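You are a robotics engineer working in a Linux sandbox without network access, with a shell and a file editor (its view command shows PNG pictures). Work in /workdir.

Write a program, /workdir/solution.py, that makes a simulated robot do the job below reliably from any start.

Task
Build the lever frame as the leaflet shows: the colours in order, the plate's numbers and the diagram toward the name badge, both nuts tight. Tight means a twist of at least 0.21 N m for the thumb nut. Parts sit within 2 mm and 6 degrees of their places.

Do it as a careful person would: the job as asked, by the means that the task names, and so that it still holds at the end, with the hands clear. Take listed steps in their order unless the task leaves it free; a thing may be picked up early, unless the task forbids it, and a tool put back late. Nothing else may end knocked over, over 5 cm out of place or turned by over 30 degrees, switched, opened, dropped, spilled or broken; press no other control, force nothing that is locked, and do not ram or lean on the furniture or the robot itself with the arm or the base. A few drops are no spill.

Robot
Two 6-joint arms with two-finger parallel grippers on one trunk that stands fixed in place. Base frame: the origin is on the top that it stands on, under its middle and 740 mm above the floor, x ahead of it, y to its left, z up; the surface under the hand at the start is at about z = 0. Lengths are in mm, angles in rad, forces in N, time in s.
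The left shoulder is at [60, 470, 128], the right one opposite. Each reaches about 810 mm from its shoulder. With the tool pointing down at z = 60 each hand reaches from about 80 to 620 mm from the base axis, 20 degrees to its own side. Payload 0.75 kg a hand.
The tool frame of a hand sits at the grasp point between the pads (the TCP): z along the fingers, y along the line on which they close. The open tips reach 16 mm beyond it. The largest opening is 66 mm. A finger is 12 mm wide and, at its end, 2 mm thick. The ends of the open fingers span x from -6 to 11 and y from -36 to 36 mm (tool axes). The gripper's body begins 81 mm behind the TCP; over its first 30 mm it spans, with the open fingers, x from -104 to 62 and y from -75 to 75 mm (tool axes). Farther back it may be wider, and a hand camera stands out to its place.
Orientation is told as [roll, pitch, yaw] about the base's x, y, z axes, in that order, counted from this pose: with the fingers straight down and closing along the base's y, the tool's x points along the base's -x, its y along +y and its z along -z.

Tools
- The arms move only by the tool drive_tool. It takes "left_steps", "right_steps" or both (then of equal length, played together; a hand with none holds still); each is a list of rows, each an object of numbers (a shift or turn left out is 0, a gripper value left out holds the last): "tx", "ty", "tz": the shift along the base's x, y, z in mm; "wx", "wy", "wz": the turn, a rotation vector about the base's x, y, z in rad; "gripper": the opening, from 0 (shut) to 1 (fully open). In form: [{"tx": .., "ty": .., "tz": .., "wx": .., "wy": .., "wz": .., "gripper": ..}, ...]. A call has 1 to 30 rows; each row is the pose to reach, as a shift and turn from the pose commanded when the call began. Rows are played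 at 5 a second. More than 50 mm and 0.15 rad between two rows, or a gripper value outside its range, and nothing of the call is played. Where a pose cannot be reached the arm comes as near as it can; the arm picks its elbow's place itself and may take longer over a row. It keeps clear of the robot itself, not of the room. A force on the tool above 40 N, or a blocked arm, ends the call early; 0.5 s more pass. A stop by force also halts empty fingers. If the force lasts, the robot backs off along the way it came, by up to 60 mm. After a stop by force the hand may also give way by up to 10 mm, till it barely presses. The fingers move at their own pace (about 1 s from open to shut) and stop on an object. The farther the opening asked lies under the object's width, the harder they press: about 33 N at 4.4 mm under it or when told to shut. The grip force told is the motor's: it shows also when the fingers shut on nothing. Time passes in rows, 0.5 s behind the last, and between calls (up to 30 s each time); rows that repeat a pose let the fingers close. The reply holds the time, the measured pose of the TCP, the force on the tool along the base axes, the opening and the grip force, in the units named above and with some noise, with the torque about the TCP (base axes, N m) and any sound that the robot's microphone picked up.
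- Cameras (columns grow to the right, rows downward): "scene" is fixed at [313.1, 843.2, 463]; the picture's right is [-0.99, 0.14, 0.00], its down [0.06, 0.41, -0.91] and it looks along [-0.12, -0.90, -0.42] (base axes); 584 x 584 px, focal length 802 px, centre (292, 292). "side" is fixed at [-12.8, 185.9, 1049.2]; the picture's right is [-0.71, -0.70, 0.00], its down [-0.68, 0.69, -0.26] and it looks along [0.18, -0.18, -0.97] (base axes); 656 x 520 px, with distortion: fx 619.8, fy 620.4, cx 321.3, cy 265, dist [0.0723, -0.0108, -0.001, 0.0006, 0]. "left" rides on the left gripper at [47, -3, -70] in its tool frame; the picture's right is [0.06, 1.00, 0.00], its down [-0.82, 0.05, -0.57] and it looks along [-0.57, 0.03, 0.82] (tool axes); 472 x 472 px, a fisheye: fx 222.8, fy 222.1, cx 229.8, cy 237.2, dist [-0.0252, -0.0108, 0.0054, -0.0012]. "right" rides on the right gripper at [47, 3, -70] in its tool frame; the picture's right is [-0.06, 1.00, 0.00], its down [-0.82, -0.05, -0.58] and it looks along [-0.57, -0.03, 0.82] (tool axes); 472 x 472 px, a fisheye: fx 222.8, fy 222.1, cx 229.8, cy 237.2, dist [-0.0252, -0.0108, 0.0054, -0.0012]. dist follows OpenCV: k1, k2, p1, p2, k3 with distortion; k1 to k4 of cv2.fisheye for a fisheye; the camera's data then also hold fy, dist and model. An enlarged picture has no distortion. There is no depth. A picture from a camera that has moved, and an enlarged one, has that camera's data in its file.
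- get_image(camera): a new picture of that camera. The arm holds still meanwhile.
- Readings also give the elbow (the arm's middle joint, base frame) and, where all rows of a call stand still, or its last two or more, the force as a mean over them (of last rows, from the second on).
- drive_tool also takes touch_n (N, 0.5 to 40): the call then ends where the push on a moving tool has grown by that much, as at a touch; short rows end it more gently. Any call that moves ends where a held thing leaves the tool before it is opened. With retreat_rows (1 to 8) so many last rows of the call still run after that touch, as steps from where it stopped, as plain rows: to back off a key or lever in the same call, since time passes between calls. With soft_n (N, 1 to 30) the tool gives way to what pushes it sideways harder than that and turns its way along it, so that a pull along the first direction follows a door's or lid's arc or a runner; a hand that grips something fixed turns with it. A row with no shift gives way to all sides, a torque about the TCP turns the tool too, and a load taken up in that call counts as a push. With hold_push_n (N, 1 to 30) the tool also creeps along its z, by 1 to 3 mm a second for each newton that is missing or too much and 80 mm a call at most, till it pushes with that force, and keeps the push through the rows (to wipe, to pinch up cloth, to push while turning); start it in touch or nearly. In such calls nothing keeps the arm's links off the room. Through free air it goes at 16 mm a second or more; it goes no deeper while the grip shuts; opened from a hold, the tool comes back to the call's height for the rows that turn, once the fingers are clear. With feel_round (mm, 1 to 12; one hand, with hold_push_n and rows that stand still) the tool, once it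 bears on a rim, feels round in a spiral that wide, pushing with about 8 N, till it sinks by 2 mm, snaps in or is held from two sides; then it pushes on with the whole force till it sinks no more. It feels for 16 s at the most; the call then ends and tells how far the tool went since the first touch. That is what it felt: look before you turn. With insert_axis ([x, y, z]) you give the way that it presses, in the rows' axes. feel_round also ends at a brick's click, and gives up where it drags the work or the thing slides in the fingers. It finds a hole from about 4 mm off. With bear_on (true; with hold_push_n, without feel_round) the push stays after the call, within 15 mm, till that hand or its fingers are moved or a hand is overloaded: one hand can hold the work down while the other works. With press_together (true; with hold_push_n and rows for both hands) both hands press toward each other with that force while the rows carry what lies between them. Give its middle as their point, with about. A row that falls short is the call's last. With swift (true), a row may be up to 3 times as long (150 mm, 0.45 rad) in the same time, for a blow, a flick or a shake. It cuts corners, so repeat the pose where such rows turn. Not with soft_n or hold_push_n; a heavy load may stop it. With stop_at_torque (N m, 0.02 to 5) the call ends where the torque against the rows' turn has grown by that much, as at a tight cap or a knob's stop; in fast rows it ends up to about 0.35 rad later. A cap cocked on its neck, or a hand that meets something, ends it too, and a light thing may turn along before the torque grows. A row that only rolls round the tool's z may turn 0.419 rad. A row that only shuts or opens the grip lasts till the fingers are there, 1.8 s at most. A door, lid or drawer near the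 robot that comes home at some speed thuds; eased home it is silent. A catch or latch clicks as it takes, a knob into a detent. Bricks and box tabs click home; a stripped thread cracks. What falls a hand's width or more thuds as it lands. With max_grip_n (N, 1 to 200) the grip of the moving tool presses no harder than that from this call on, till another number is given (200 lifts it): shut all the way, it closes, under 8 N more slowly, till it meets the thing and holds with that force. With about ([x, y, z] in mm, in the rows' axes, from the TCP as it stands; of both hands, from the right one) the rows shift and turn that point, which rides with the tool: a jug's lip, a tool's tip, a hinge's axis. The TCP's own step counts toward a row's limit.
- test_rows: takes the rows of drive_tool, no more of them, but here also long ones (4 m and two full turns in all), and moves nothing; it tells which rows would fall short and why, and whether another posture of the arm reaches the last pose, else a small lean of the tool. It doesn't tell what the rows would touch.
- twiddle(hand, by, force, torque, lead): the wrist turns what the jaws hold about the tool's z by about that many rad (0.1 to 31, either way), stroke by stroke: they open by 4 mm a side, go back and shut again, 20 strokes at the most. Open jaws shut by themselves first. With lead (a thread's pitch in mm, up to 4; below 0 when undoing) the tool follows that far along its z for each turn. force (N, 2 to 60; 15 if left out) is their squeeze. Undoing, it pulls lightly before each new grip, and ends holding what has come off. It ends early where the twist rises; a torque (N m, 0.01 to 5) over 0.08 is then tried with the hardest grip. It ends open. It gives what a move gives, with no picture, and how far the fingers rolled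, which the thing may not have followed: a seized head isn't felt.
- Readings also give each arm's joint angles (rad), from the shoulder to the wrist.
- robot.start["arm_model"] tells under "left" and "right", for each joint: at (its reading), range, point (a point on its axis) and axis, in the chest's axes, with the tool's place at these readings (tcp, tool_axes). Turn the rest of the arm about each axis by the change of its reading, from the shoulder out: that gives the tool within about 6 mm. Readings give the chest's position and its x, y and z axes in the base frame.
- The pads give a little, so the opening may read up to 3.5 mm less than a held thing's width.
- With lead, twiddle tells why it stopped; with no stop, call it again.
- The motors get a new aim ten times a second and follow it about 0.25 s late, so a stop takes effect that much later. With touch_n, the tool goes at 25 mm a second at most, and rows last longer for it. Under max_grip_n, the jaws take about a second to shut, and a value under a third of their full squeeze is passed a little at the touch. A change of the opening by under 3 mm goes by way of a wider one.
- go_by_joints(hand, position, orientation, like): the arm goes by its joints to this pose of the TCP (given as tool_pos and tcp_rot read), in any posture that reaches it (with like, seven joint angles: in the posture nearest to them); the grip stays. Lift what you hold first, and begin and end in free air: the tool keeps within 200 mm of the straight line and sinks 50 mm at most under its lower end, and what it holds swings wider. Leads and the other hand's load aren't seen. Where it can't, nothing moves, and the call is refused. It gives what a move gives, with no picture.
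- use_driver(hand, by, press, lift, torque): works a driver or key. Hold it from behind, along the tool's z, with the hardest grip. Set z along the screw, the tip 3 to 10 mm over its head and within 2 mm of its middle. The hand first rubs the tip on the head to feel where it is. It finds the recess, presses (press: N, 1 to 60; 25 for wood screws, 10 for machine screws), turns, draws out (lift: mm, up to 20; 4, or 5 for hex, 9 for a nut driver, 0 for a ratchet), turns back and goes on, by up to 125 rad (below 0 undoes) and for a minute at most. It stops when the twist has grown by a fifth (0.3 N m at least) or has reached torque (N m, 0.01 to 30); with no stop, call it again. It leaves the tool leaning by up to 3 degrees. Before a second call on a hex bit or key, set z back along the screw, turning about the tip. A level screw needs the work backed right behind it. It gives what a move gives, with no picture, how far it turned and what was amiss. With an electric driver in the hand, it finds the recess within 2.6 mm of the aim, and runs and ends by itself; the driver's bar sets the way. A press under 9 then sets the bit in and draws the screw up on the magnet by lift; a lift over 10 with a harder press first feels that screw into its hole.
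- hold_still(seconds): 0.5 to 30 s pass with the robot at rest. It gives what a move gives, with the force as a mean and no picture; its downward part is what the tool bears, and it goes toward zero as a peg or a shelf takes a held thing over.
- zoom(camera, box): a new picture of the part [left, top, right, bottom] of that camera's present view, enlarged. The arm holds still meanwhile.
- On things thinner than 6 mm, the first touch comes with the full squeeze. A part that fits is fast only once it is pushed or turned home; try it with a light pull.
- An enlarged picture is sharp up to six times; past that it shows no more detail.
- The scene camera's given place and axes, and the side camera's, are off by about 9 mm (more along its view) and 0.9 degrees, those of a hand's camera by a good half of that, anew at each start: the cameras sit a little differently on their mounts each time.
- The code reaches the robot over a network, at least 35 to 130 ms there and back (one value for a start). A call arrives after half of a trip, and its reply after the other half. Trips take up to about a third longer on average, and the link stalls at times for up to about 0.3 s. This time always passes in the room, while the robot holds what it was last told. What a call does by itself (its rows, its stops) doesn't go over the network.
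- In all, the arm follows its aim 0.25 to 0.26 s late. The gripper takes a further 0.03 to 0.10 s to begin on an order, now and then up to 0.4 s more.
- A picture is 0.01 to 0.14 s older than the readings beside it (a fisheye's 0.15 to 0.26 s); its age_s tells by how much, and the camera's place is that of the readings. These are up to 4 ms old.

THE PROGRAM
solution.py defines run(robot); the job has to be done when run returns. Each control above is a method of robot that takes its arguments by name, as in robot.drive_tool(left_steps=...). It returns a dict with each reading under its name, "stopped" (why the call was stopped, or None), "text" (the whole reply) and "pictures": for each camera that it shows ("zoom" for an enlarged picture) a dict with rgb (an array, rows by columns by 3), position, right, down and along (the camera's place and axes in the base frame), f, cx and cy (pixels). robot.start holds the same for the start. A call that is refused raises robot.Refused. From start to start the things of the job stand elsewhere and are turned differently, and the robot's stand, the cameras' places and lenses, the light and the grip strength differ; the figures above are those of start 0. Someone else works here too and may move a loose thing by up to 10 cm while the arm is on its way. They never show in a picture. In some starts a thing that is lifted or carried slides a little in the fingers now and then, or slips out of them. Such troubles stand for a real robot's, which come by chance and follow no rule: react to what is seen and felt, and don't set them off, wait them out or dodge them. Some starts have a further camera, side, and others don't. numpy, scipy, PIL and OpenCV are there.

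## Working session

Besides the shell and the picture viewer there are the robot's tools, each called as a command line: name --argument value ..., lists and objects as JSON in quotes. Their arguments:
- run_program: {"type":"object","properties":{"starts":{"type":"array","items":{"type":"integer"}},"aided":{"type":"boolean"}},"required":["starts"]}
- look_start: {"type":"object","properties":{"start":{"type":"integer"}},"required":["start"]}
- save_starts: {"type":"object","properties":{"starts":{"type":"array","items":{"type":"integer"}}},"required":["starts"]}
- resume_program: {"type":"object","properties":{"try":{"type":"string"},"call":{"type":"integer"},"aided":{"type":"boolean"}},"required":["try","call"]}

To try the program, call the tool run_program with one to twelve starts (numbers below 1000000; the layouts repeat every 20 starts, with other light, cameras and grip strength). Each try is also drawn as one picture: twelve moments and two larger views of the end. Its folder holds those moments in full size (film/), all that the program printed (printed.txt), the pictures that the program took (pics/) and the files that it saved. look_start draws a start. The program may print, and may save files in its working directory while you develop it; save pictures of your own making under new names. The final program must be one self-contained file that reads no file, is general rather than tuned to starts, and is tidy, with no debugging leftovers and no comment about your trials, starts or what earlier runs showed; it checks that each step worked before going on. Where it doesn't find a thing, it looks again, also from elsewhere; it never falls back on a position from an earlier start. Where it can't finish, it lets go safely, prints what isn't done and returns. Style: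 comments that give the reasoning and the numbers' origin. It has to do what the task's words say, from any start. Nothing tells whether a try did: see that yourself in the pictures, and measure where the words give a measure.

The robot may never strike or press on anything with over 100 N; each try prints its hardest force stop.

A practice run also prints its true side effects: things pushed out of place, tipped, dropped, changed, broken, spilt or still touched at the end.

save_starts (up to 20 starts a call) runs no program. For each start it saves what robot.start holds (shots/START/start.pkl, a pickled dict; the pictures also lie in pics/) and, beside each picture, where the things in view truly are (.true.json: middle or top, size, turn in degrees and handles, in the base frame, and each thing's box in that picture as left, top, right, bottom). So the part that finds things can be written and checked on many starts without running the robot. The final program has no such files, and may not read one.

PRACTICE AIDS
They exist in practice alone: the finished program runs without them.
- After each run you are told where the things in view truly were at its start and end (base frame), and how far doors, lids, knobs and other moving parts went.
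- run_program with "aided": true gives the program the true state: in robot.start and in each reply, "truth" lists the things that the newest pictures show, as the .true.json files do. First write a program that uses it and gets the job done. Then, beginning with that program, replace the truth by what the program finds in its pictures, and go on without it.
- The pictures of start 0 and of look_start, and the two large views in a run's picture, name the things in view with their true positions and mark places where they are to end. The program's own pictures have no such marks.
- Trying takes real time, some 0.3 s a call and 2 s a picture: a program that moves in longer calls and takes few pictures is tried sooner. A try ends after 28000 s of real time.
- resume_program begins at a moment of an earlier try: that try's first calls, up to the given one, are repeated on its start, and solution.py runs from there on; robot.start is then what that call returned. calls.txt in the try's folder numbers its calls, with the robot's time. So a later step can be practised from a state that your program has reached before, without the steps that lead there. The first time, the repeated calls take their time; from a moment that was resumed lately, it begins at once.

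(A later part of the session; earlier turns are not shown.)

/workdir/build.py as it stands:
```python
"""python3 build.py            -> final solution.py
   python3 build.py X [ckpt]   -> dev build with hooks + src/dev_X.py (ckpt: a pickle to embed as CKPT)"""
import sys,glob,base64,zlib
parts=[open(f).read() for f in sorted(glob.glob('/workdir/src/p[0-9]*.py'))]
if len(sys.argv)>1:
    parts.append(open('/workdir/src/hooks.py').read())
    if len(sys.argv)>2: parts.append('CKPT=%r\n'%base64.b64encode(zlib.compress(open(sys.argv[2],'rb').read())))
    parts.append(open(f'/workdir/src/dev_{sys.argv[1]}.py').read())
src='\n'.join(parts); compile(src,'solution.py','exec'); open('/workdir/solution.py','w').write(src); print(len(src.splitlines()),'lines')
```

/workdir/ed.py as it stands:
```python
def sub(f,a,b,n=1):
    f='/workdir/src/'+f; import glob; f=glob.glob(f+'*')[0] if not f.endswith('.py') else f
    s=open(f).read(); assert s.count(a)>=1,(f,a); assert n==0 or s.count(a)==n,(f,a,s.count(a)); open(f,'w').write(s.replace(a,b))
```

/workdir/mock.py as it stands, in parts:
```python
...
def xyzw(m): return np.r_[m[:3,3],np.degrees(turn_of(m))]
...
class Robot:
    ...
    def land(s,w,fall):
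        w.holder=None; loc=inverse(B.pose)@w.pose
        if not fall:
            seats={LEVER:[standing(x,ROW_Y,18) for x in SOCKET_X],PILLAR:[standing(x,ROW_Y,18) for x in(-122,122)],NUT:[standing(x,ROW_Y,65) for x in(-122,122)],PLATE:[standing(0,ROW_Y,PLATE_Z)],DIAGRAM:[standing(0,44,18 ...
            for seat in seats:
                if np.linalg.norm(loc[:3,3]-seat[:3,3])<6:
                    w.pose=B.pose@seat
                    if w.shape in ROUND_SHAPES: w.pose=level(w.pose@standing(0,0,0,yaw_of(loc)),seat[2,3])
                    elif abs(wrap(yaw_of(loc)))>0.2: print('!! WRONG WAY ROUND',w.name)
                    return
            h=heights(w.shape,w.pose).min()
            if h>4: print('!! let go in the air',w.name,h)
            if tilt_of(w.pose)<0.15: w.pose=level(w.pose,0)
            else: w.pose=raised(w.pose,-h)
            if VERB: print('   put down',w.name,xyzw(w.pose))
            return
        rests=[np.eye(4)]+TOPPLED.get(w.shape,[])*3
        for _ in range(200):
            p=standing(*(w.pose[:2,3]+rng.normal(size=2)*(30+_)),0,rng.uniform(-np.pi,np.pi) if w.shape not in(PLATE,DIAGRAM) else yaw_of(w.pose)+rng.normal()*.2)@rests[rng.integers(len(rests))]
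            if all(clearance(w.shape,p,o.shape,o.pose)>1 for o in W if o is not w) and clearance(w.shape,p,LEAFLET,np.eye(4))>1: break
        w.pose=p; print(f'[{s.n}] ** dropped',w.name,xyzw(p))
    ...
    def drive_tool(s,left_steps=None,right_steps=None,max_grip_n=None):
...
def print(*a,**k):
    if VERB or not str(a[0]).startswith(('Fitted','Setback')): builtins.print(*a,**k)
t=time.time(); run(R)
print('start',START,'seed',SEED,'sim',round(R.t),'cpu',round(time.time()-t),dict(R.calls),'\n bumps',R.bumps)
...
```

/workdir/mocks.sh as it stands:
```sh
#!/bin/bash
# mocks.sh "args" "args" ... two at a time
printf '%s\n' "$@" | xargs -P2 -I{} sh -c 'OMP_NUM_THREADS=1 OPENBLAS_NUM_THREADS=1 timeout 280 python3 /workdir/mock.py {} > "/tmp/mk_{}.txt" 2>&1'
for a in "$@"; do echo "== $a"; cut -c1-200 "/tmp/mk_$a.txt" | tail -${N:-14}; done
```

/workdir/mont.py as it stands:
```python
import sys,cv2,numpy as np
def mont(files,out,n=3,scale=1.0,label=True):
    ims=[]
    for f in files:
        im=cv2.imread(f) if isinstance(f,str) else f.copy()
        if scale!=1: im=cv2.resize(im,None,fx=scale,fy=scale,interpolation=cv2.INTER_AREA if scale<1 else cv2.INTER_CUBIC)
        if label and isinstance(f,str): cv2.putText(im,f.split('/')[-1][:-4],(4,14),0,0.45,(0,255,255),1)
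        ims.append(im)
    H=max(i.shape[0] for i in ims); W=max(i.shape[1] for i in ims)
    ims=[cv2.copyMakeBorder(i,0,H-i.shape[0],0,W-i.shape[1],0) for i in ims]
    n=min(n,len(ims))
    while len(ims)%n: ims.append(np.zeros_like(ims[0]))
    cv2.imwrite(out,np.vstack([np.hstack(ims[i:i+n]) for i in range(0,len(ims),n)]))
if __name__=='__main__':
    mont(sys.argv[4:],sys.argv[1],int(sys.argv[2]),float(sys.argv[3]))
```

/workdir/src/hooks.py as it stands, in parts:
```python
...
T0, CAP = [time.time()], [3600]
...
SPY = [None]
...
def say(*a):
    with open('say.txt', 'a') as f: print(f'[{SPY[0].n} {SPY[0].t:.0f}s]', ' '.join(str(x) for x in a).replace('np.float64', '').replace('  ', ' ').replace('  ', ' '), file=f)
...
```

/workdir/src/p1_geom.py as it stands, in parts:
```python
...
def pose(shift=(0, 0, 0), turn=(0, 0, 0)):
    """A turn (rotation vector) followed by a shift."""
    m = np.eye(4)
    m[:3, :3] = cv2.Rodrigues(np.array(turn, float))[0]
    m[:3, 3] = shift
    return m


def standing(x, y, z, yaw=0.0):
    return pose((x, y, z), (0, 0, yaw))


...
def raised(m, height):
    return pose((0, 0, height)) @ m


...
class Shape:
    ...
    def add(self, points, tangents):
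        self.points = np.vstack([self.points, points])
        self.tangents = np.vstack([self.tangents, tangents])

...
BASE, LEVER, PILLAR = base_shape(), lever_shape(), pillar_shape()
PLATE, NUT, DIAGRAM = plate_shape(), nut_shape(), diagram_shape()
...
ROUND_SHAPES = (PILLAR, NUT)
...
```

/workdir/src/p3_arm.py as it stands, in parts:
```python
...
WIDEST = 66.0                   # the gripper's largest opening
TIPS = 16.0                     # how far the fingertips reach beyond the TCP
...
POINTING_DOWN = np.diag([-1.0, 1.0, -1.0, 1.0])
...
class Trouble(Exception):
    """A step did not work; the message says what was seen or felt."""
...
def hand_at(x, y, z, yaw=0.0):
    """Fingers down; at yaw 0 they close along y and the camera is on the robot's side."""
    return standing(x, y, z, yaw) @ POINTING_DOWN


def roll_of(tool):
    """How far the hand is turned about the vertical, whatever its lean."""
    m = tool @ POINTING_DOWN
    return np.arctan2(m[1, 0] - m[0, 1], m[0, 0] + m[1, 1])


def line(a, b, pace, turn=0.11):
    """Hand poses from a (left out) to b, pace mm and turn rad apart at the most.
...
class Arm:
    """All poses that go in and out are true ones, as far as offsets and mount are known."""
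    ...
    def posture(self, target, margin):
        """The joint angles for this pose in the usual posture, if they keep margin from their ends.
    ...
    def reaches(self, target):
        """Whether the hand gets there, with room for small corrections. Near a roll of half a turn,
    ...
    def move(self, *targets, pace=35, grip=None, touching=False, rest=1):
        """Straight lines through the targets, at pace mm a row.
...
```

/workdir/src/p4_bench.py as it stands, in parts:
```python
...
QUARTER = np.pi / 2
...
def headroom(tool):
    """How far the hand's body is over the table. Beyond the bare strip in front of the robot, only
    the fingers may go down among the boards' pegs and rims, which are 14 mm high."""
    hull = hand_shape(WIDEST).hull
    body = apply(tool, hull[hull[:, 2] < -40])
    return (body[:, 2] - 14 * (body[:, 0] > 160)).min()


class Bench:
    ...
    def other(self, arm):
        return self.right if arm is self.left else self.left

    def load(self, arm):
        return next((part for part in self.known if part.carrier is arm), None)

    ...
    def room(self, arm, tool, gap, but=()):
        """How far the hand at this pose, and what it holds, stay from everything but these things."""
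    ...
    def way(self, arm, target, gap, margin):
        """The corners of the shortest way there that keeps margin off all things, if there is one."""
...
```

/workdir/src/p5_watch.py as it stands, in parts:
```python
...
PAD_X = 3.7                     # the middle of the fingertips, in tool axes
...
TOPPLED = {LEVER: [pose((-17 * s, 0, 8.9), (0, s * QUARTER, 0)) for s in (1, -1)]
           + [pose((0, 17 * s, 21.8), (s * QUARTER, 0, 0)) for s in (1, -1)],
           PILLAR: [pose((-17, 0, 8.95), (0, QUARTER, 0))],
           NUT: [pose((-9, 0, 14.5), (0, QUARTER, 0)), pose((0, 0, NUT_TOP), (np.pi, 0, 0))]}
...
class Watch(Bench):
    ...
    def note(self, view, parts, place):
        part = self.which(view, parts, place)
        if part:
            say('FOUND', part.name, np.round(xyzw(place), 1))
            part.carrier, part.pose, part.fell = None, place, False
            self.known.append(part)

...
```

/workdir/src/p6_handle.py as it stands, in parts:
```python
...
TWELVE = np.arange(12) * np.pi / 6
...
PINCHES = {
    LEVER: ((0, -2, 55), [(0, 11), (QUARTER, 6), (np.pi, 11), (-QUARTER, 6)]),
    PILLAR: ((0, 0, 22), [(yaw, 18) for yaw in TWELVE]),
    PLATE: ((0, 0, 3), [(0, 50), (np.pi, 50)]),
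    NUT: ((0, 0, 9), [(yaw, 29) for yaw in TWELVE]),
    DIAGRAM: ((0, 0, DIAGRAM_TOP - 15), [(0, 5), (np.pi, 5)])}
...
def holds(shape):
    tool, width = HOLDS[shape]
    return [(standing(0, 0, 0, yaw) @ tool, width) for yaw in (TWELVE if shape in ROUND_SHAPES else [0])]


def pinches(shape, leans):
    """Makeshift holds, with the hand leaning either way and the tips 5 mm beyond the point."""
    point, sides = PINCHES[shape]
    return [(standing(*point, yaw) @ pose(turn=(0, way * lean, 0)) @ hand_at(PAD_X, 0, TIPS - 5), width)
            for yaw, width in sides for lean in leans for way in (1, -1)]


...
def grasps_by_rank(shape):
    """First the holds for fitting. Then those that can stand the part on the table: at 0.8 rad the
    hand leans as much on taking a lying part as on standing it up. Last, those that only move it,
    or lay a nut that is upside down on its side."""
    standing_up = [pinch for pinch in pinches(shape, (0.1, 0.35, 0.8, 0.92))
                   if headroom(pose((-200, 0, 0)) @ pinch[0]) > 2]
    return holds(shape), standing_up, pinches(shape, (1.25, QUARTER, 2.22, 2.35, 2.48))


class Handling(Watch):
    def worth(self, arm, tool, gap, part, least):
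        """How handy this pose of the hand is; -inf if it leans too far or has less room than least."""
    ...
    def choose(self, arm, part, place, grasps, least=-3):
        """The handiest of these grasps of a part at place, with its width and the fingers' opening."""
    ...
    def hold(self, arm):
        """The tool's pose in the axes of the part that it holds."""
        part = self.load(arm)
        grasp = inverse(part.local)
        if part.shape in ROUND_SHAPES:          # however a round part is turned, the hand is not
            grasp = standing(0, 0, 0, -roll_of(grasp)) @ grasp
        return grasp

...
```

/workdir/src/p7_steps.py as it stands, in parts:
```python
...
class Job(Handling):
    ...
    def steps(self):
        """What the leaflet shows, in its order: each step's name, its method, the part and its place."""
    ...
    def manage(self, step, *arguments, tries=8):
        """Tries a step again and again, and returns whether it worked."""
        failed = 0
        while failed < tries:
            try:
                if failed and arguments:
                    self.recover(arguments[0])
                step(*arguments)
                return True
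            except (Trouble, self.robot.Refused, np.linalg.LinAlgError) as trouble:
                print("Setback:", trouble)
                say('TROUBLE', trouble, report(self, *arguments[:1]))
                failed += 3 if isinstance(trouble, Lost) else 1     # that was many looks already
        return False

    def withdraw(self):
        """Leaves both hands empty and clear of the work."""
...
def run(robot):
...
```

```bash
cd /workdir; sed -i 's/if np.linalg.norm(loc\[:3,3\]-seat\[:3,3\])<6:/if np.linalg.norm((loc[:3,3]-seat[:3,3])*[1,1,.5])<6:/' mock.py; N=8 ./mocks.sh "0 1" "12 4 0.02 0.005 -v" | tail -8; grep -v "^\[[0-9 ]*\] *\(base\|sight\|spot\|SEAT\|CONFIRM\|FOUND\)" "/tmp/mk_12 4 0.02 0.005 -v.txt" | cut -c1-160 | tail -40; cat "/tmp/mk_0 1.txt"
```

```text
Setback: the right hand finds no free way
[259 361] TROUBLE the right hand finds no free way 
   put down white signal lever [166.6  14.7   0.    0.    0.   29. ]
[272] ** moved slotted plate [ 295.9 -258.2   18.     0.     0.  -104.3]
Not done: the white lever, the left pillar, the right pillar, the plate, the left nut, the right nut, the diagram
start 12 seed 4 sim 384 cpu 171 {'hold': 18, 'pic': 94, 'drive': 145, 'test': 16} 
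 bumps {}
 ends [array([290.7, 309.3, 223.5]), array([ 287. , -307.3,  224.4])] OFF: ['white signal lever', 'slotted plate', 'spacer pillar', 'spacer pillar', 'track diagram', 'thumb nut', 'thumb nut']
[187 267] check white lever 0.9 [0. 0. 0. 0. 0. 0.]
   grasp white signal lever [ 9.5 -2.7 58.1  0.  52.7  0. ] -5.25 6.25
[189 270] gap 11.0 [-0.  0. -0. -0.  0. -0.]
   put down white signal lever [111.4 208.9   0.    0.    0.  -60.1]
[200 291] check white lever 0.9 [ 1.7  0.9  0.   0.   0.  -0.1]
   grasp white signal lever [ 1.   2.  95.5  0.  -0.  90. ] -1.75 3.75
[202 295] gap 5.0 [-0.1 -0.1  0.   0.  -0.  -0. ]
[204] ** dropped white signal lever [218.1 -44.4  21.8 -86.7 -28.3  28.3]
Setback: the left hand's load has turned or slipped
[205 300] TROUBLE the left hand's load has turned or slipped 
[212 312] check pillar 0.9 [0. 0. 0. 0. 0. 0.]
[213 312] check plate 0.9 [0. 0. 0. 0. 0. 0.]
[214 312] check pillar 0.9 [0. 0. 0. 0. 0. 0.]
[215 312]    wide 0.3 0.9
[215 312] check diagram 0.9 [ 12.  -13.1   0.    0.    0.    4.5]
[227 334]      examine 0.9 573 [218. -44.  22. -87. -28.  28.] 90
[227 334]      examine 0.3 -160 [ 218.  -44.   22.   35. -107. -107.] 90
[227 334]      examine 0.9 573 [218. -44.  22. -87. -28.  28.] 90
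[227 334]      examine 0.3 -160 [ 218.  -44.   22.   35. -107. -107.] 90
[230 341] check white lever 0.9 [0. 0. 0. 0. 0. 0.]
   grasp white signal lever [  0.2 -13.3  60.1  40.9  40.4 -83.2] -3.25 2.5
[233 346] gap 5.25 [ 0.5  0.2 -0.  -0.3 -0.6 -0.1]
Setback: the right hand finds no free way
[237 349] TROUBLE the right hand finds no free way 
Setback: the right hand finds no free way
[242 352] TROUBLE the right hand finds no free way 
Setback: the right hand finds no free way
[247 356] TROUBLE the right hand finds no free way 
Setback: the right hand finds no free way
[251 358] TROUBLE the right hand finds no free way 
Setback: the right hand finds no free way
[255 360] TROUBLE the right hand finds no free way 
Setback: the right hand finds no free way
[259 361] TROUBLE the right hand finds no free way 
   put down white signal lever [166.6  14.7   0.    0.    0.   29. ]
[272] ** moved slotted plate [ 295.9 -258.2   18.     0.     0.  -104.3]
Not done: the white lever, the left pillar, the right pillar, the plate, the left nut, the right nut, the diagram
start 12 seed 4 sim 384 cpu 171 {'hold': 18, 'pic': 94, 'drive': 145, 'test': 16} 
 bumps {}
 ends [array([290.7, 309.3, 223.5]), array([ 287. , -307.3,  224.4])] OFF: ['white signal lever', 'slotted plate', 'spacer pillar', 'spacer pillar', 'track diag
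The lever frame is built.
start 0 seed 1 sim 670 cpu 54 {'hold': 4, 'pic': 137, 'drive': 312, 'test': 6} 
 bumps {}
 ends [array([289.5, 310.4, 223.8]), array([ 291.1, -310.7,  225.6])] OFF: []
```

```bash
cd /workdir; cat > ta.py <<'EOF'
import sys
sys.argv=['mock.py','12','4','0.02','0.005']
src=open('mock.py').read().replace("t=time.time(); run(R)","""
_t=Bench.travel
def travel(self,arm,target,grip=None):
    try: return _t(self,arm,target,grip)
    except Trouble as e:
        if 'free way' in str(e):
            st=arm.pose
            print('start',xyzw(st@POINTING_DOWN),'roll',roll_of(st),'q',arm.joints,'room',self.room(arm,st,arm.gap))
            print('target',xyzw(target@POINTING_DOWN),'roll',roll_of(target),'q',arm.posture(target,0),'room',self.room(arm,target,arm.gap),arm.reaches(target))
            for z in (0,40,80,120,160):
                a,b=raised(st,z),raised(target,z)
                print(z,arm.reaches(a),arm.reaches(b),[ (round(self.room(arm,p,arm.gap)),arm.posture(p,.04) is not None) for p in line(a,b,20,.2)])
            print('other',self.other(arm).pose[:3,3])
            raise SystemExit
        raise
Bench.travel=travel
run(R)""")
exec(compile(src,'m','exec'))
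EOF
OMP_NUM_THREADS=1 python3 ta.py 2>&1 | tail -12 | cut -c1-400
```

```text
[166] ** moved track diagram [ 358.2 -302.3    6.     0.     0.   -88.5]
[173] ** moved white signal lever [181.1 227.8   8.9  -2.7 -90.   -2.7]
[204] ** dropped white signal lever [218.1 -44.4  21.8 -86.7 -28.3  28.3]
[205 300] TROUBLE the left hand's load has turned or slipped 
start [183.6   3.6  66.5 -17.6 -35.2 -51.6] roll -0.9360162850386412 q [ 1.5  0.9  0.8 -0.5  1.9  2.4] room 12.090835504624891
target [110.1 167.8  69.5  29.9 -29.5  86.6] roll 1.5744737692415685 q [ 1.5  0.7  1.2  0.1  0.6 -0.2] room 21.60913055475089 True
0 True True [(3, True), (-1, True), (-3, True), (-13, True), (-23, True), (-39, True), (-35, True), (-31, True), (-27, True), (-28, True), (-17, True), (4, True), (22, True)]
40 True True [(3, True), (-1, True), (-3, True), (-13, True), (-23, True), (-39, True), (-35, True), (-31, True), (-27, True), (-28, True), (-17, True), (4, True), (22, True)]
80 False True [(3, True), (-1, True), (-3, True), (-13, True), (-23, True), (-39, True), (-35, True), (-31, True), (-27, True), (-28, True), (-17, True), (4, True), (22, True)]
120 False True [(3, False), (-1, True), (-3, True), (-13, True), (-23, True), (-39, True), (-35, True), (-31, True), (-27, True), (-28, True), (-17, True), (4, True), (22, True)]
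160 False True [(3, False), (-1, False), (-3, False), (-13, True), (-23, True), (-36, True), (-35, True), (-31, True), (-27, True), (-28, True), (-17, True), (4, True), (22, True)]
other [290. 310. 225.]
```

```bash
cd /workdir; cat > e.py <<'EOF'
from ed import sub
sub('p6','''                        if fits:
                            return place
''','''                        if fits and self.way(arm, raised(place @ grasp, 35), arm.gap, 6):
                            return place
                        if fits:
                            break
''')
EOF
python3 e.py; N=7 ./mocks.sh "12 4 0.02 0.005" "3 3 0.02 0.005" "5 5 0.03 0.005" "9 6 0.03 0.005"
```

```text
== 12 4 0.02 0.005
[275 363] TROUBLE there is no room to put the white lever down 
[283 365] TROUBLE there is no room to put the white lever down 
[296] ** moved slotted plate [ 295.9 -258.2   18.     0.     0.  -104.3]
Not done: the white lever, the left pillar, the right pillar, the plate, the left nut, the right nut, the diagram
start 12 seed 4 sim 387 cpu 115 {'hold': 18, 'pic': 94, 'drive': 145, 'test': 40} 
 bumps {}
 ends [array([290.7, 309.3, 223.5]), array([ 287. , -307.3,  224.4])] OFF: ['white signal lever', 'slotted plate', 'spacer pillar', 'spacer pillar', 'track diagram', 'thumb nut', 'thumb nut']
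== 3 3 0.02 0.005
[536 821] TROUBLE there is no room to put the nut down 
[541 822] TROUBLE there is no room to put the nut down 
[546 824] TROUBLE there is no room to put the nut down 
Not done: the left nut, the right nut, the diagram
start 3 seed 3 sim 847 cpu 77 {'hold': 24, 'pic': 181, 'drive': 330, 'test': 25} 
 bumps {('left', 'hand', 'white signal lever'): (83, np.float64(-3.8))}
 ends [array([290.2, 309.3, 223.9]), array([ 289.9, -308.9,  225.7])] OFF: ['track diagram', 'thumb nut', 'thumb nut']
== 5 5 0.03 0.005
[757 1185] TROUBLE there is no room to put the nut down 
[764 1187] TROUBLE there is no room to put the nut down 
[771 1189] TROUBLE there is no room to put the nut down 
Not done: the right nut, the diagram
start 5 seed 5 sim 1216 cpu 100 {'hold': 34, 'pic': 232, 'drive': 479, 'test': 40} 
 bumps {('left', 'hand', 'white signal lever'): (167, np.float64(-7.1))}
 ends [array([289.4, 309.8, 224.1]), array([ 290.6, -309.7,  225.7])] OFF: ['track diagram', 'thumb nut']
== 9 6 0.03 0.005
[357 500] TROUBLE there is no room to put the nut down 
[362 501] TROUBLE there is no room to put the nut down 
[367 503] TROUBLE there is no room to put the nut down 
Not done: the left nut, the right nut, the diagram
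start 9 seed 6 sim 530 cpu 54 {'hold': 20, 'pic': 120, 'drive': 215, 'test': 26} 
 bumps {}
 ends [array([290.5, 309.3, 224.1]), array([ 289.9, -309.3,  225.5])] OFF: ['track diagram', 'thumb nut', 'thumb nut']
```

```bash
cd /workdir; cat > ta.py <<'EOF'
import sys
sys.argv=['mock.py']+sys.argv[1:]
src=open('mock.py').read().replace("t=time.time(); run(R)","""
_t=Handling.spare_place
def spare_place(self,arm,taker,spots):
    try: return _t(self,arm,taker,spots)
    except Trouble as e:
        part=self.load(arm); print('NOROOM',arm.side,taker and taker.side,part.name,'hold',xyzw(self.hold(arm)@POINTING_DOWN), 'tool',xyzw(arm.pose@POINTING_DOWN))
        fitting, standing_up, _ = grasps_by_rank(part.shape)
        rests = [(np.eye(4), fitting)] + [(rest, standing_up) for rest in TOPPLED.get(part.shape, [])]
        grasp = self.hold(arm)
        for rest, wanted in rests:
            if part.shape in ROUND_SHAPES and abs(rest[2, 2]) < 0.5:
                rest = min((rest @ standing(0, 0, 0, yaw) for yaw in TWELVE), key=lambda m: (m @ grasp)[2, 2])
            print('rest tool z',(rest@grasp)[2,2].round(2),(rest@grasp)[2,1].round(2))
            if (rest@grasp)[2,2]>-.55: continue
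            for spot in spots[:7]:
                row=[]
                for yaw in TWELVE:
                    place=standing(*spot,0,yaw)@rest
                    w=self.worth(arm, raised(place @ grasp, 8), arm.gap + 16, None, 7)
                    if w==-np.inf: row.append('w%d'%self.room(arm,raised(place@grasp,8),arm.gap+16,(self.other(arm),))); continue
                    if not arm.reaches(place@grasp): row.append('r'); continue
                    part.carrier, local = None, part.local
                    fits = not taker or self.choose(taker, part, place, wanted, 4)
                    part.carrier, part.local = arm, local
                    row.append('OK' if fits else 'f')
                print(spot,' '.join(row))
        raise SystemExit
Handling.spare_place=spare_place
run(R)""")
exec(compile(src,'m','exec'))
EOF
(OMP_NUM_THREADS=1 python3 ta.py 9 6 0.03 0.005 > /tmp/a1 2>&1 &  OMP_NUM_THREADS=1 python3 ta.py 12 4 0.02 0.005 > /tmp/a2 2>&1; wait); tail -24 /tmp/a1 | cut -c1-200; tail -30 /tmp/a2 | cut -c1-200
```

```text
[49] ** dropped yellow signal lever [348.9 275.9  21.8 -89.2  14.2 -14.2]
[50 59] TROUBLE the left hand's load has turned or slipped 
[309] ** dropped thumb nut [191.6 119.8  14.  177.9 -27.5  -0. ]
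[310 450] TROUBLE the left hand's load has turned or slipped 
NOROOM left left nut hold [  3.8  -0.   -5.3   0.  142.1   0. ] tool [187.9 121.   51.3  -5.8 -37.6 -16.9]
rest tool z 0.79 0.0
rest tool z -0.61 0.0
(165, 15) w-37 w-34 w-12 w-15 w-18 w-20 w-20 w-29 w-17 w-15 w-1 w-36
(150, -50) w-35 w-21 w-1 w-15 w-15 w-19 w-21 w-32 w-15 w-15 w-31 w-45
(150, 80) w-34 w-34 w-36 w-15 w-18 w-25 w-26 w-23 w-15 w-15 w-1 w-3
(135, 150) w-1 w-27 w-42 w-15 w-15 w-24 w-22 w-15 w-15 w-15 w-1 w-1
(135, -100) w-30 w-1 w-1 w-15 w-15 w-15 w-21 w-34 w-15 w-15 w-33 w-43
(110, 210) w-1 w-1 w-18 w-1 w-15 w-20 w-15 w-15 w-15 w-26 w-13 w-1
(110, -170) w-1 w-1 w-1 w-1 w-15 w-15 w-15 w-19 w-15 w-14 w-42 w-16
rest tool z -0.79 -0.0
(165, 15) w-25 w-19 w-7 r w2 w-11 w-39 w-23 w-4 f w-10 w-25
(150, -50) w-19 w-13 w0 r w-19 w-46 w-34 w-19 w6 r w2 w-9
(150, 80) w-14 w-7 w4 r r w-4 w-5 w-37 w-16 r w3 w-9
(135, 150) w1 f f r r f f w-7 w-16 w5 r w3
(135, -100) w-4 w1 f w4 w-22 w-38 w-14 w5 r r r r
(110, 210) r f f r r f f f f r r r
(110, -170) r r f f w-13 f r r r r r r
[141] ** dropped white signal lever [154.2 277.8   8.9  -3.2 -90.   -3.2]
[142 191] TROUBLE the left hand's load has turned or slipped 
!! unreachable row [372.3 -27.4 204.4]
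!! unreachable row [372.3 -27.4 204.4]
!! unreachable row [372.3 -27.4 204.4]
!! unreachable row [372.3 -27.4 204.4]
[166] ** moved track diagram [ 358.2 -302.3    6.     0.     0.   -88.5]
[173] ** moved white signal lever [181.1 227.8   8.9  -2.7 -90.   -2.7]
[204] ** dropped white signal lever [218.1 -44.4  21.8 -86.7 -28.3  28.3]
[205 300] TROUBLE the left hand's load has turned or slipped 
NOROOM right left white lever hold [ -0.1 -12.7  59.2  40.9  40.4 -83.2] tool [183.6   3.6  66.5 -17.6 -35.2 -51.6]
rest tool z -0.61 0.0
(165, 15) r f w-22 w-18 w-19 w-17 w3 w2 w-37 w-38 w-33 w-8
(150, -50) r f f w-17 w-17 w-6 r w-31 w-46 w-36 w-20 r
(150, 80) r w-2 w-22 w-18 w-18 w-16 r r w-3 w-33 w-35 w-36
(135, 150) w4 w-1 w-22 w-13 w-4 r r r r r w-25 w-42
(135, -100) r w4 f w5 w-6 f w5 w-33 w-43 w-30 r r
(110, 210) r w6 w-17 w5 r r w-16 w-5 r r r w-16
(110, -170) r f f f f f w-13 w-41 w-14 r r r
rest tool z -0.01 -1.0
rest tool z 0.01 1.0
rest tool z 0.79 -0.0
rest tool z -0.79 0.0
(165, 15) w4 w1 w-37 w-35 w-37 w-12 r f w-18 w-19 w-19 w-19
(150, -50) r w-30 w-44 w-38 w-21 r r f f w-1 w-14 w0
(150, 80) r r w-4 w-37 w-33 w-37 r w-3 w-17 w-18 w-18 w-15
(135, 150) r r r r w-27 w-40 w5 w-2 w-15 w-13 w-2 r
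(135, -100) w4 w-36 w-36 w-29 f r r f f r r r
(110, 210) r r r r r w-17 OK w3 w1 w3 r r
(110, -170) w-17 w-42 w-17 f f r r f w-1 w-2 r r
```

```bash
cd /workdir; cat > ta.py <<'EOF'
from dev import *
far=pose((-200,0,0))
for lean in (0.8,0.92,2.1,2.22,2.35,2.48,2.6):
  for way in (1,-1):
    g=standing(0,0,9,0) @ pose(turn=(0, way * lean, 0)) @ hand_at(PAD_X, 0, TIPS - 5)
    side=min((TOPPLED[NUT][0] @ standing(0, 0, 0, yaw) for yaw in TWELVE), key=lambda m: (m @ g)[2, 2])
    print(lean,way,[(n,round((r@g)[2,2],2),round(headroom(far@r@g))) for n,r in (('up',np.eye(4)),('side',side),('down',TOPPLED[NUT][1])) if (r@g)[2,2]<-.4])
EOF
python3 ta.py | sed 's/np.float64//g'
```

```text
0.8 1 [('up', (-0.7), 1), ('side', (-0.72), 23)]
0.8 -1 [('up', (-0.7), 15), ('side', (-0.72), 11)]
0.92 1 [('up', (-0.61), -17), ('side', (-0.8), 35)]
0.92 -1 [('up', (-0.61), 4), ('side', (-0.8), 30)]
2.1 1 [('side', (-0.86), 42), ('down', (-0.5), -12)]
2.1 -1 [('side', (-0.86), 46), ('down', (-0.5), -39)]
2.22 1 [('side', (-0.8), 30), ('down', (-0.6), 0)]
2.22 -1 [('side', (-0.8), 35), ('down', (-0.6), -21)]
2.35 1 [('side', (-0.71), 10), ('down', (-0.7), 12)]
2.35 -1 [('side', (-0.71), 23), ('down', (-0.7), -1)]
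2.48 1 [('side', (-0.61), -10), ('down', (-0.79), 24)]
2.48 -1 [('side', (-0.61), 10), ('down', (-0.79), 18)]
2.6 1 [('side', (-0.52), -28), ('down', (-0.86), 35)]
2.6 -1 [('side', (-0.52), -1), ('down', (-0.86), 32)]
```

```bash
cd /workdir; cat > e.py <<'EOF'
from ed import sub
sub('p6','''    """Makeshift holds, with the hand leaning either way and the tips 5 mm beyond the point."""
    point, sides = PINCHES[shape]
    return [(standing(*point, yaw) @ pose(turn=(0, way * lean, 0)) @ hand_at(PAD_X, 0, TIPS - 5), width)
            for yaw, width in sides for lean in leans for way in (1, -1)]
''','''    """Makeshift holds, with the hand at these leans and the tips 5 mm beyond the point."""
    point, sides = PINCHES[shape]
    tool = hand_at(PAD_X, 0, TIPS - 5)
    return [(standing(*point, yaw) @ pose(turn=(0, lean, 0)) @ tool, width)
            for yaw, width in sides for lean in leans]
''')
sub('p6','''    or lay a nut that is upside down on its side."""
    standing_up = [pinch for pinch in pinches(shape, (0.1, 0.35, 0.8, 0.92))
                   if headroom(pose((-200, 0, 0)) @ pinch[0]) > 2]
    return holds(shape), standing_up, pinches(shape, (1.25, QUARTER, 2.22, 2.35, 2.48))
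''','''    or lay a nut that is upside down on its side without the hand's cameras meeting the table."""
    standing_up = [pinch for pinch in pinches(shape, (0.1, -0.1, 0.35, -0.35, 0.8, -0.8, 0.92, -0.92))
                   if headroom(pose((-200, 0, 0)) @ pinch[0]) > 2]
    others = pinches(shape, (1.25, -1.25, QUARTER, -QUARTER, 2.22, 2.35, -2.35, -2.48))
    return holds(shape), standing_up, others
''')
sub('p6','''        rests = [(np.eye(4), fitting)] + [(rest, standing_up) for rest in TOPPLED.get(part.shape, [])]
''','''        rests = [(np.eye(4), fitting)]
        rests += [(rest, standing_up) for rest in [np.eye(4)] + TOPPLED.get(part.shape, [])]
''')
EOF
python3 e.py; N=7 ./mocks.sh "12 4 0.02 0.005" "3 3 0.02 0.005" "5 5 0.03 0.005" "9 6 0.03 0.005"
```

```text
== 12 4 0.02 0.005
[205 300] TROUBLE the left hand's load has turned or slipped 
[258] ** moved spacer pillar [ 200.3 -192.4    6.     0.     0.  -110.2]
[412] ** moved track diagram [ 391.9 -297.1    6.     0.     0.   -87.2]
The lever frame is built.
start 12 seed 4 sim 929 cpu 58 {'hold': 8, 'pic': 176, 'drive': 419, 'test': 16} 
 bumps {('right', 'hand', 'spacer pillar'): (280, np.float64(-4.8)), ('right', 'hand', 'table'): (353, np.float64(-3.1)), ('right', 'hand', 'white signal lever'): (520, np.float64(-5.2))}
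 ends [array([290.6, 309.3, 223.5]), array([ 290.6, -310.6,  224.7])] OFF: []
== 3 3 0.02 0.005
[463 721] TROUBLE the nut is not where it was 
[492] ** dropped thumb nut [ 165.9  104.    14.    22.3 -178.6   -0. ]
[493 771] TROUBLE the left hand's load has turned or slipped 
The lever frame is built.
start 3 seed 3 sim 1186 cpu 69 {'hold': 14, 'pic': 227, 'drive': 495, 'test': 9} 
 bumps {('left', 'hand', 'white signal lever'): (83, np.float64(-3.8))}
 ends [array([290.3, 309.2, 224.2]), array([ 290. , -309. ,  225.7])] OFF: []
== 5 5 0.03 0.005
[550 876] TROUBLE the right hand's load has turned or slipped 
[697] ** dropped thumb nut [ 302.8 -155.1   14.   174.5  -44.2   -0. ]
[698 1130] TROUBLE the right hand's load has turned or slipped 
The lever frame is built.
start 5 seed 5 sim 1402 cpu 93 {'hold': 22, 'pic': 264, 'drive': 571, 'test': 9} 
 bumps {('left', 'hand', 'white signal lever'): (167, np.float64(-7.1))}
 ends [array([289.4, 309.7, 224.1]), array([ 290.6, -309.6,  225.7])] OFF: []
== 9 6 0.03 0.005
[310 450] TROUBLE the left hand's load has turned or slipped 
[542] ** dropped track diagram [358.7 -13.    0.    0.    0.  -98. ]
[543 835] TROUBLE the right hand's load has turned or slipped 
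The lever frame is built.
start 9 seed 6 sim 914 cpu 55 {'hold': 10, 'pic': 173, 'drive': 400, 'test': 7} 
 bumps {}
 ends [array([290.4, 309.3, 224. ]), array([ 289.9, -309.2,  225.5])] OFF: []
```

```bash
cd /workdir; ./mocks.sh "12 4 0.02 0.005 -v" "5 5 0.03 0.005 -v" >/dev/null; show(){ awk -v a=$2 -v b=$3 '{ if (match($0,/^\[[0-9]+/)) n=substr($0,2,RLENGTH-1)+0; if(n>=a&&n<=b) print}' "$1" | cut -c1-150; echo ...; }; f="/tmp/mk_12 4 0.02 0.005 -v.txt"; show "$f" 272 284; show "$f" 345 356; show "$f" 512 524; show "/tmp/mk_5 5 0.03 0.005 -v.txt" 150 172
```

```text
[272 413] sight white lever 0.9 [-0. -0. -0. -0. -0.  0.] 5.25
[273 413]    base 0.9 381 [0. 0. 0. 0. 0. 0.]
[273 413] SEAT white lever [-0.7 -1.1 -0.5 -0.  -0.  -0. ]
[277 417]    base 0.9 504 [0. 0. 0. 0. 0. 0.]
[277 417] CONFIRM white lever 0.9 [0. 0. 0. 0. 0. 0.] 0.0
Fitted: the white lever
[280 423] check pillar 0.9 [0. 0. 0. 0. 0. 0.]
   grasp spacer pillar [-0.7  2.9 28.6  0.1  0.  90.1] -8.75 7.25
[282 427] gap 17.0 [ 0.2 -0.  -0.1 -0.1 -0.1 -0.1]
...
[352 527] sight plate 0.9 [ 1.6 -0.7 -0.6  0.   0.  -0. ] 49.0
   put down slotted plate [ 110.4 -172.2    0.     0.     0.  -179.8]
...
[514 765] over [ 0.1  0.  74.3  0.2  0.  89.5]
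[516 768] sight nut 0.9 [ 0.  0. -0. -0. -0. -0.] 28.0
[516 768] PAST 72.0 0 [ 1.2 -0.1 64.2  0.2  0.  89.6] -7.8
[519 770]    base 0.9 136 [0. 0. 0. 0. 0. 0.]
[519 770] CONFIRM nut 0.9 [ 0.   0.   0.   0.   0.  -0.4] 0.0
   grasp thumb nut [  2.1  -3.9  16.7   0.3   0.1 -59.8] -12.25 13.5
[524 778]    s 0.02 28.0 [ 1.1  1.  -0.2 -0.1 -0.1 -0.1]
   grasp thumb nut [  0.7  -3.3  17.4   0.1   0.1 -59.9] -12.25 13.5
...
[150 214] check pillar 0.9 [ 0.  0.  0.  0.  0. -0.]
[153 216]    spot lever 1 0.9 64 -> 0.9 0.8 64 [174.  69.  22.  60. -82. -82.]
[153] ** moved white signal lever [154.3 242.5   6.    0.    0.  -61. ]
[161 231]      examine 0.9 515 [174.  69.  22.  60. -82. -82.] 90
[161 231]      examine 0.3 -160 [174.  69.  22. -77. -56.  56.] 90
[161 231]      examine 0.9 515 [174.  69.  22.  60. -82. -82.] 90
[161 231]      examine 0.3 -160 [174.  69.  22. -77. -56.  56.] 90
[161 231] FOUND black lever [173.5  68.7  21.8  60.1 -81.9 -81.9]
[163 236] check black lever 0.9 [0. 0. 0. 0. 0. 0.]
   grasp black signal lever [  0.5   8.2  51.8 -69.3  69.3  69.3] -2.25 3.25
[165 240] gap 5.0 [-0. -0. -0.  0. -0.  0.]
[169 247] sight black lever 0.9 [ 0.3 -0.   0.1 -0.  -0.  -0. ] 5.0
   put down black signal lever [140.9 -65.7  21.9  29.6 110.4 110.4]
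...
```

```bash
cd /workdir; cat > src/dev_d.py <<'EOF'
# drop harness: opens the fingers at a random moment after a grip
SALT = 1
ODDS = {LEVER: 0.4, PILLAR: 0.45, NUT: 0.5, PLATE: 0.4, DIAGRAM: 0.4}
CAP[0] = 2700
RNG, DUE, DONE = [None], {}, set()
_grasp = Handling.grasp
def grasp(self, arm, part, *a):
    DUE.pop(arm.side, None)
    _grasp(self, arm, part, *a)
    if id(part) not in DONE and RNG[0].random() < ODDS[part.shape]:
        DUE[arm.side] = (part, SPY[0].t + RNG[0].uniform(2, 9))
Handling.grasp = grasp
_play = Arm.play
def play(self, aims, grip=None, squeeze=200):
    part, due = DUE.get(self.side, (None, 0))
    if part is not None and part.carrier is self and grip is None:
        k = max(0, int((due - SPY[0].t) / 0.2) - 1)
        if k < len(aims):
            path = [self.aim]
            for aim in aims: path += line(path[-1], aim, 48, 0.14)
            path = path[1:]
            k = min(k, 24, len(path) - 1)
            path = path[:k + 5]
            rows = [self.row(aim) for aim in path]
            rows[k]['gripper'] = min((self.gap + 7) / WIDEST, 1)
            self.note(self.robot.drive_tool(**{self.side + '_steps': rows}))
            self.aim = path[-1]
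            _play(self, [self.aim], 0)
            self.goal = self.joints
            DONE.add(id(part)); del DUE[self.side]
            say('DROP', part.name, np.round(xyzw(path[k] @ part.local)))
            raise Trouble('fake slip')
    _play(self, aims, grip, squeeze)
Arm.play = play
def tighten(self, arm, nut, stud, z):
    arm.move(raised(arm.pose, 25), pace=10)
Job.tighten = tighten
def experiment(robot):
    RNG[0] = np.random.default_rng(int(abs(robot.start['left_tool_pos'][0] * 1000 + robot.start['right_tool_pos'][1] * 77)) + SALT)
    job = Job(robot)
    job.manage(job.take_stock)
    skip = False
    for name, *step in job.steps():
        if skip and step[1].shape in (PLATE, NUT): continue
        t = robot.t
        ok = job.manage(*step)
        if not ok or id(step[1]) in DONE: print('recovered' if ok else 'FAILED', name, 'dropped' if id(step[1]) in DONE else '', round(robot.t - t), 's, call', robot.n)
        if not ok:
            job.withdraw()
            skip = skip or step[1].shape in (PILLAR, PLATE)
    job.withdraw()
EOF
sed -i 's/print("Setback:", trouble)/print("Setback:", trouble)/' src/p7_steps.py
cat >> src/dev_d.py <<'EOF'
_print = print
def print(*a, **k):
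    if a[0] != 'Setback:': _print(*a, **k)
EOF
cp -r src src_old6; python3 build.py d
```

```text
2133 lines
```

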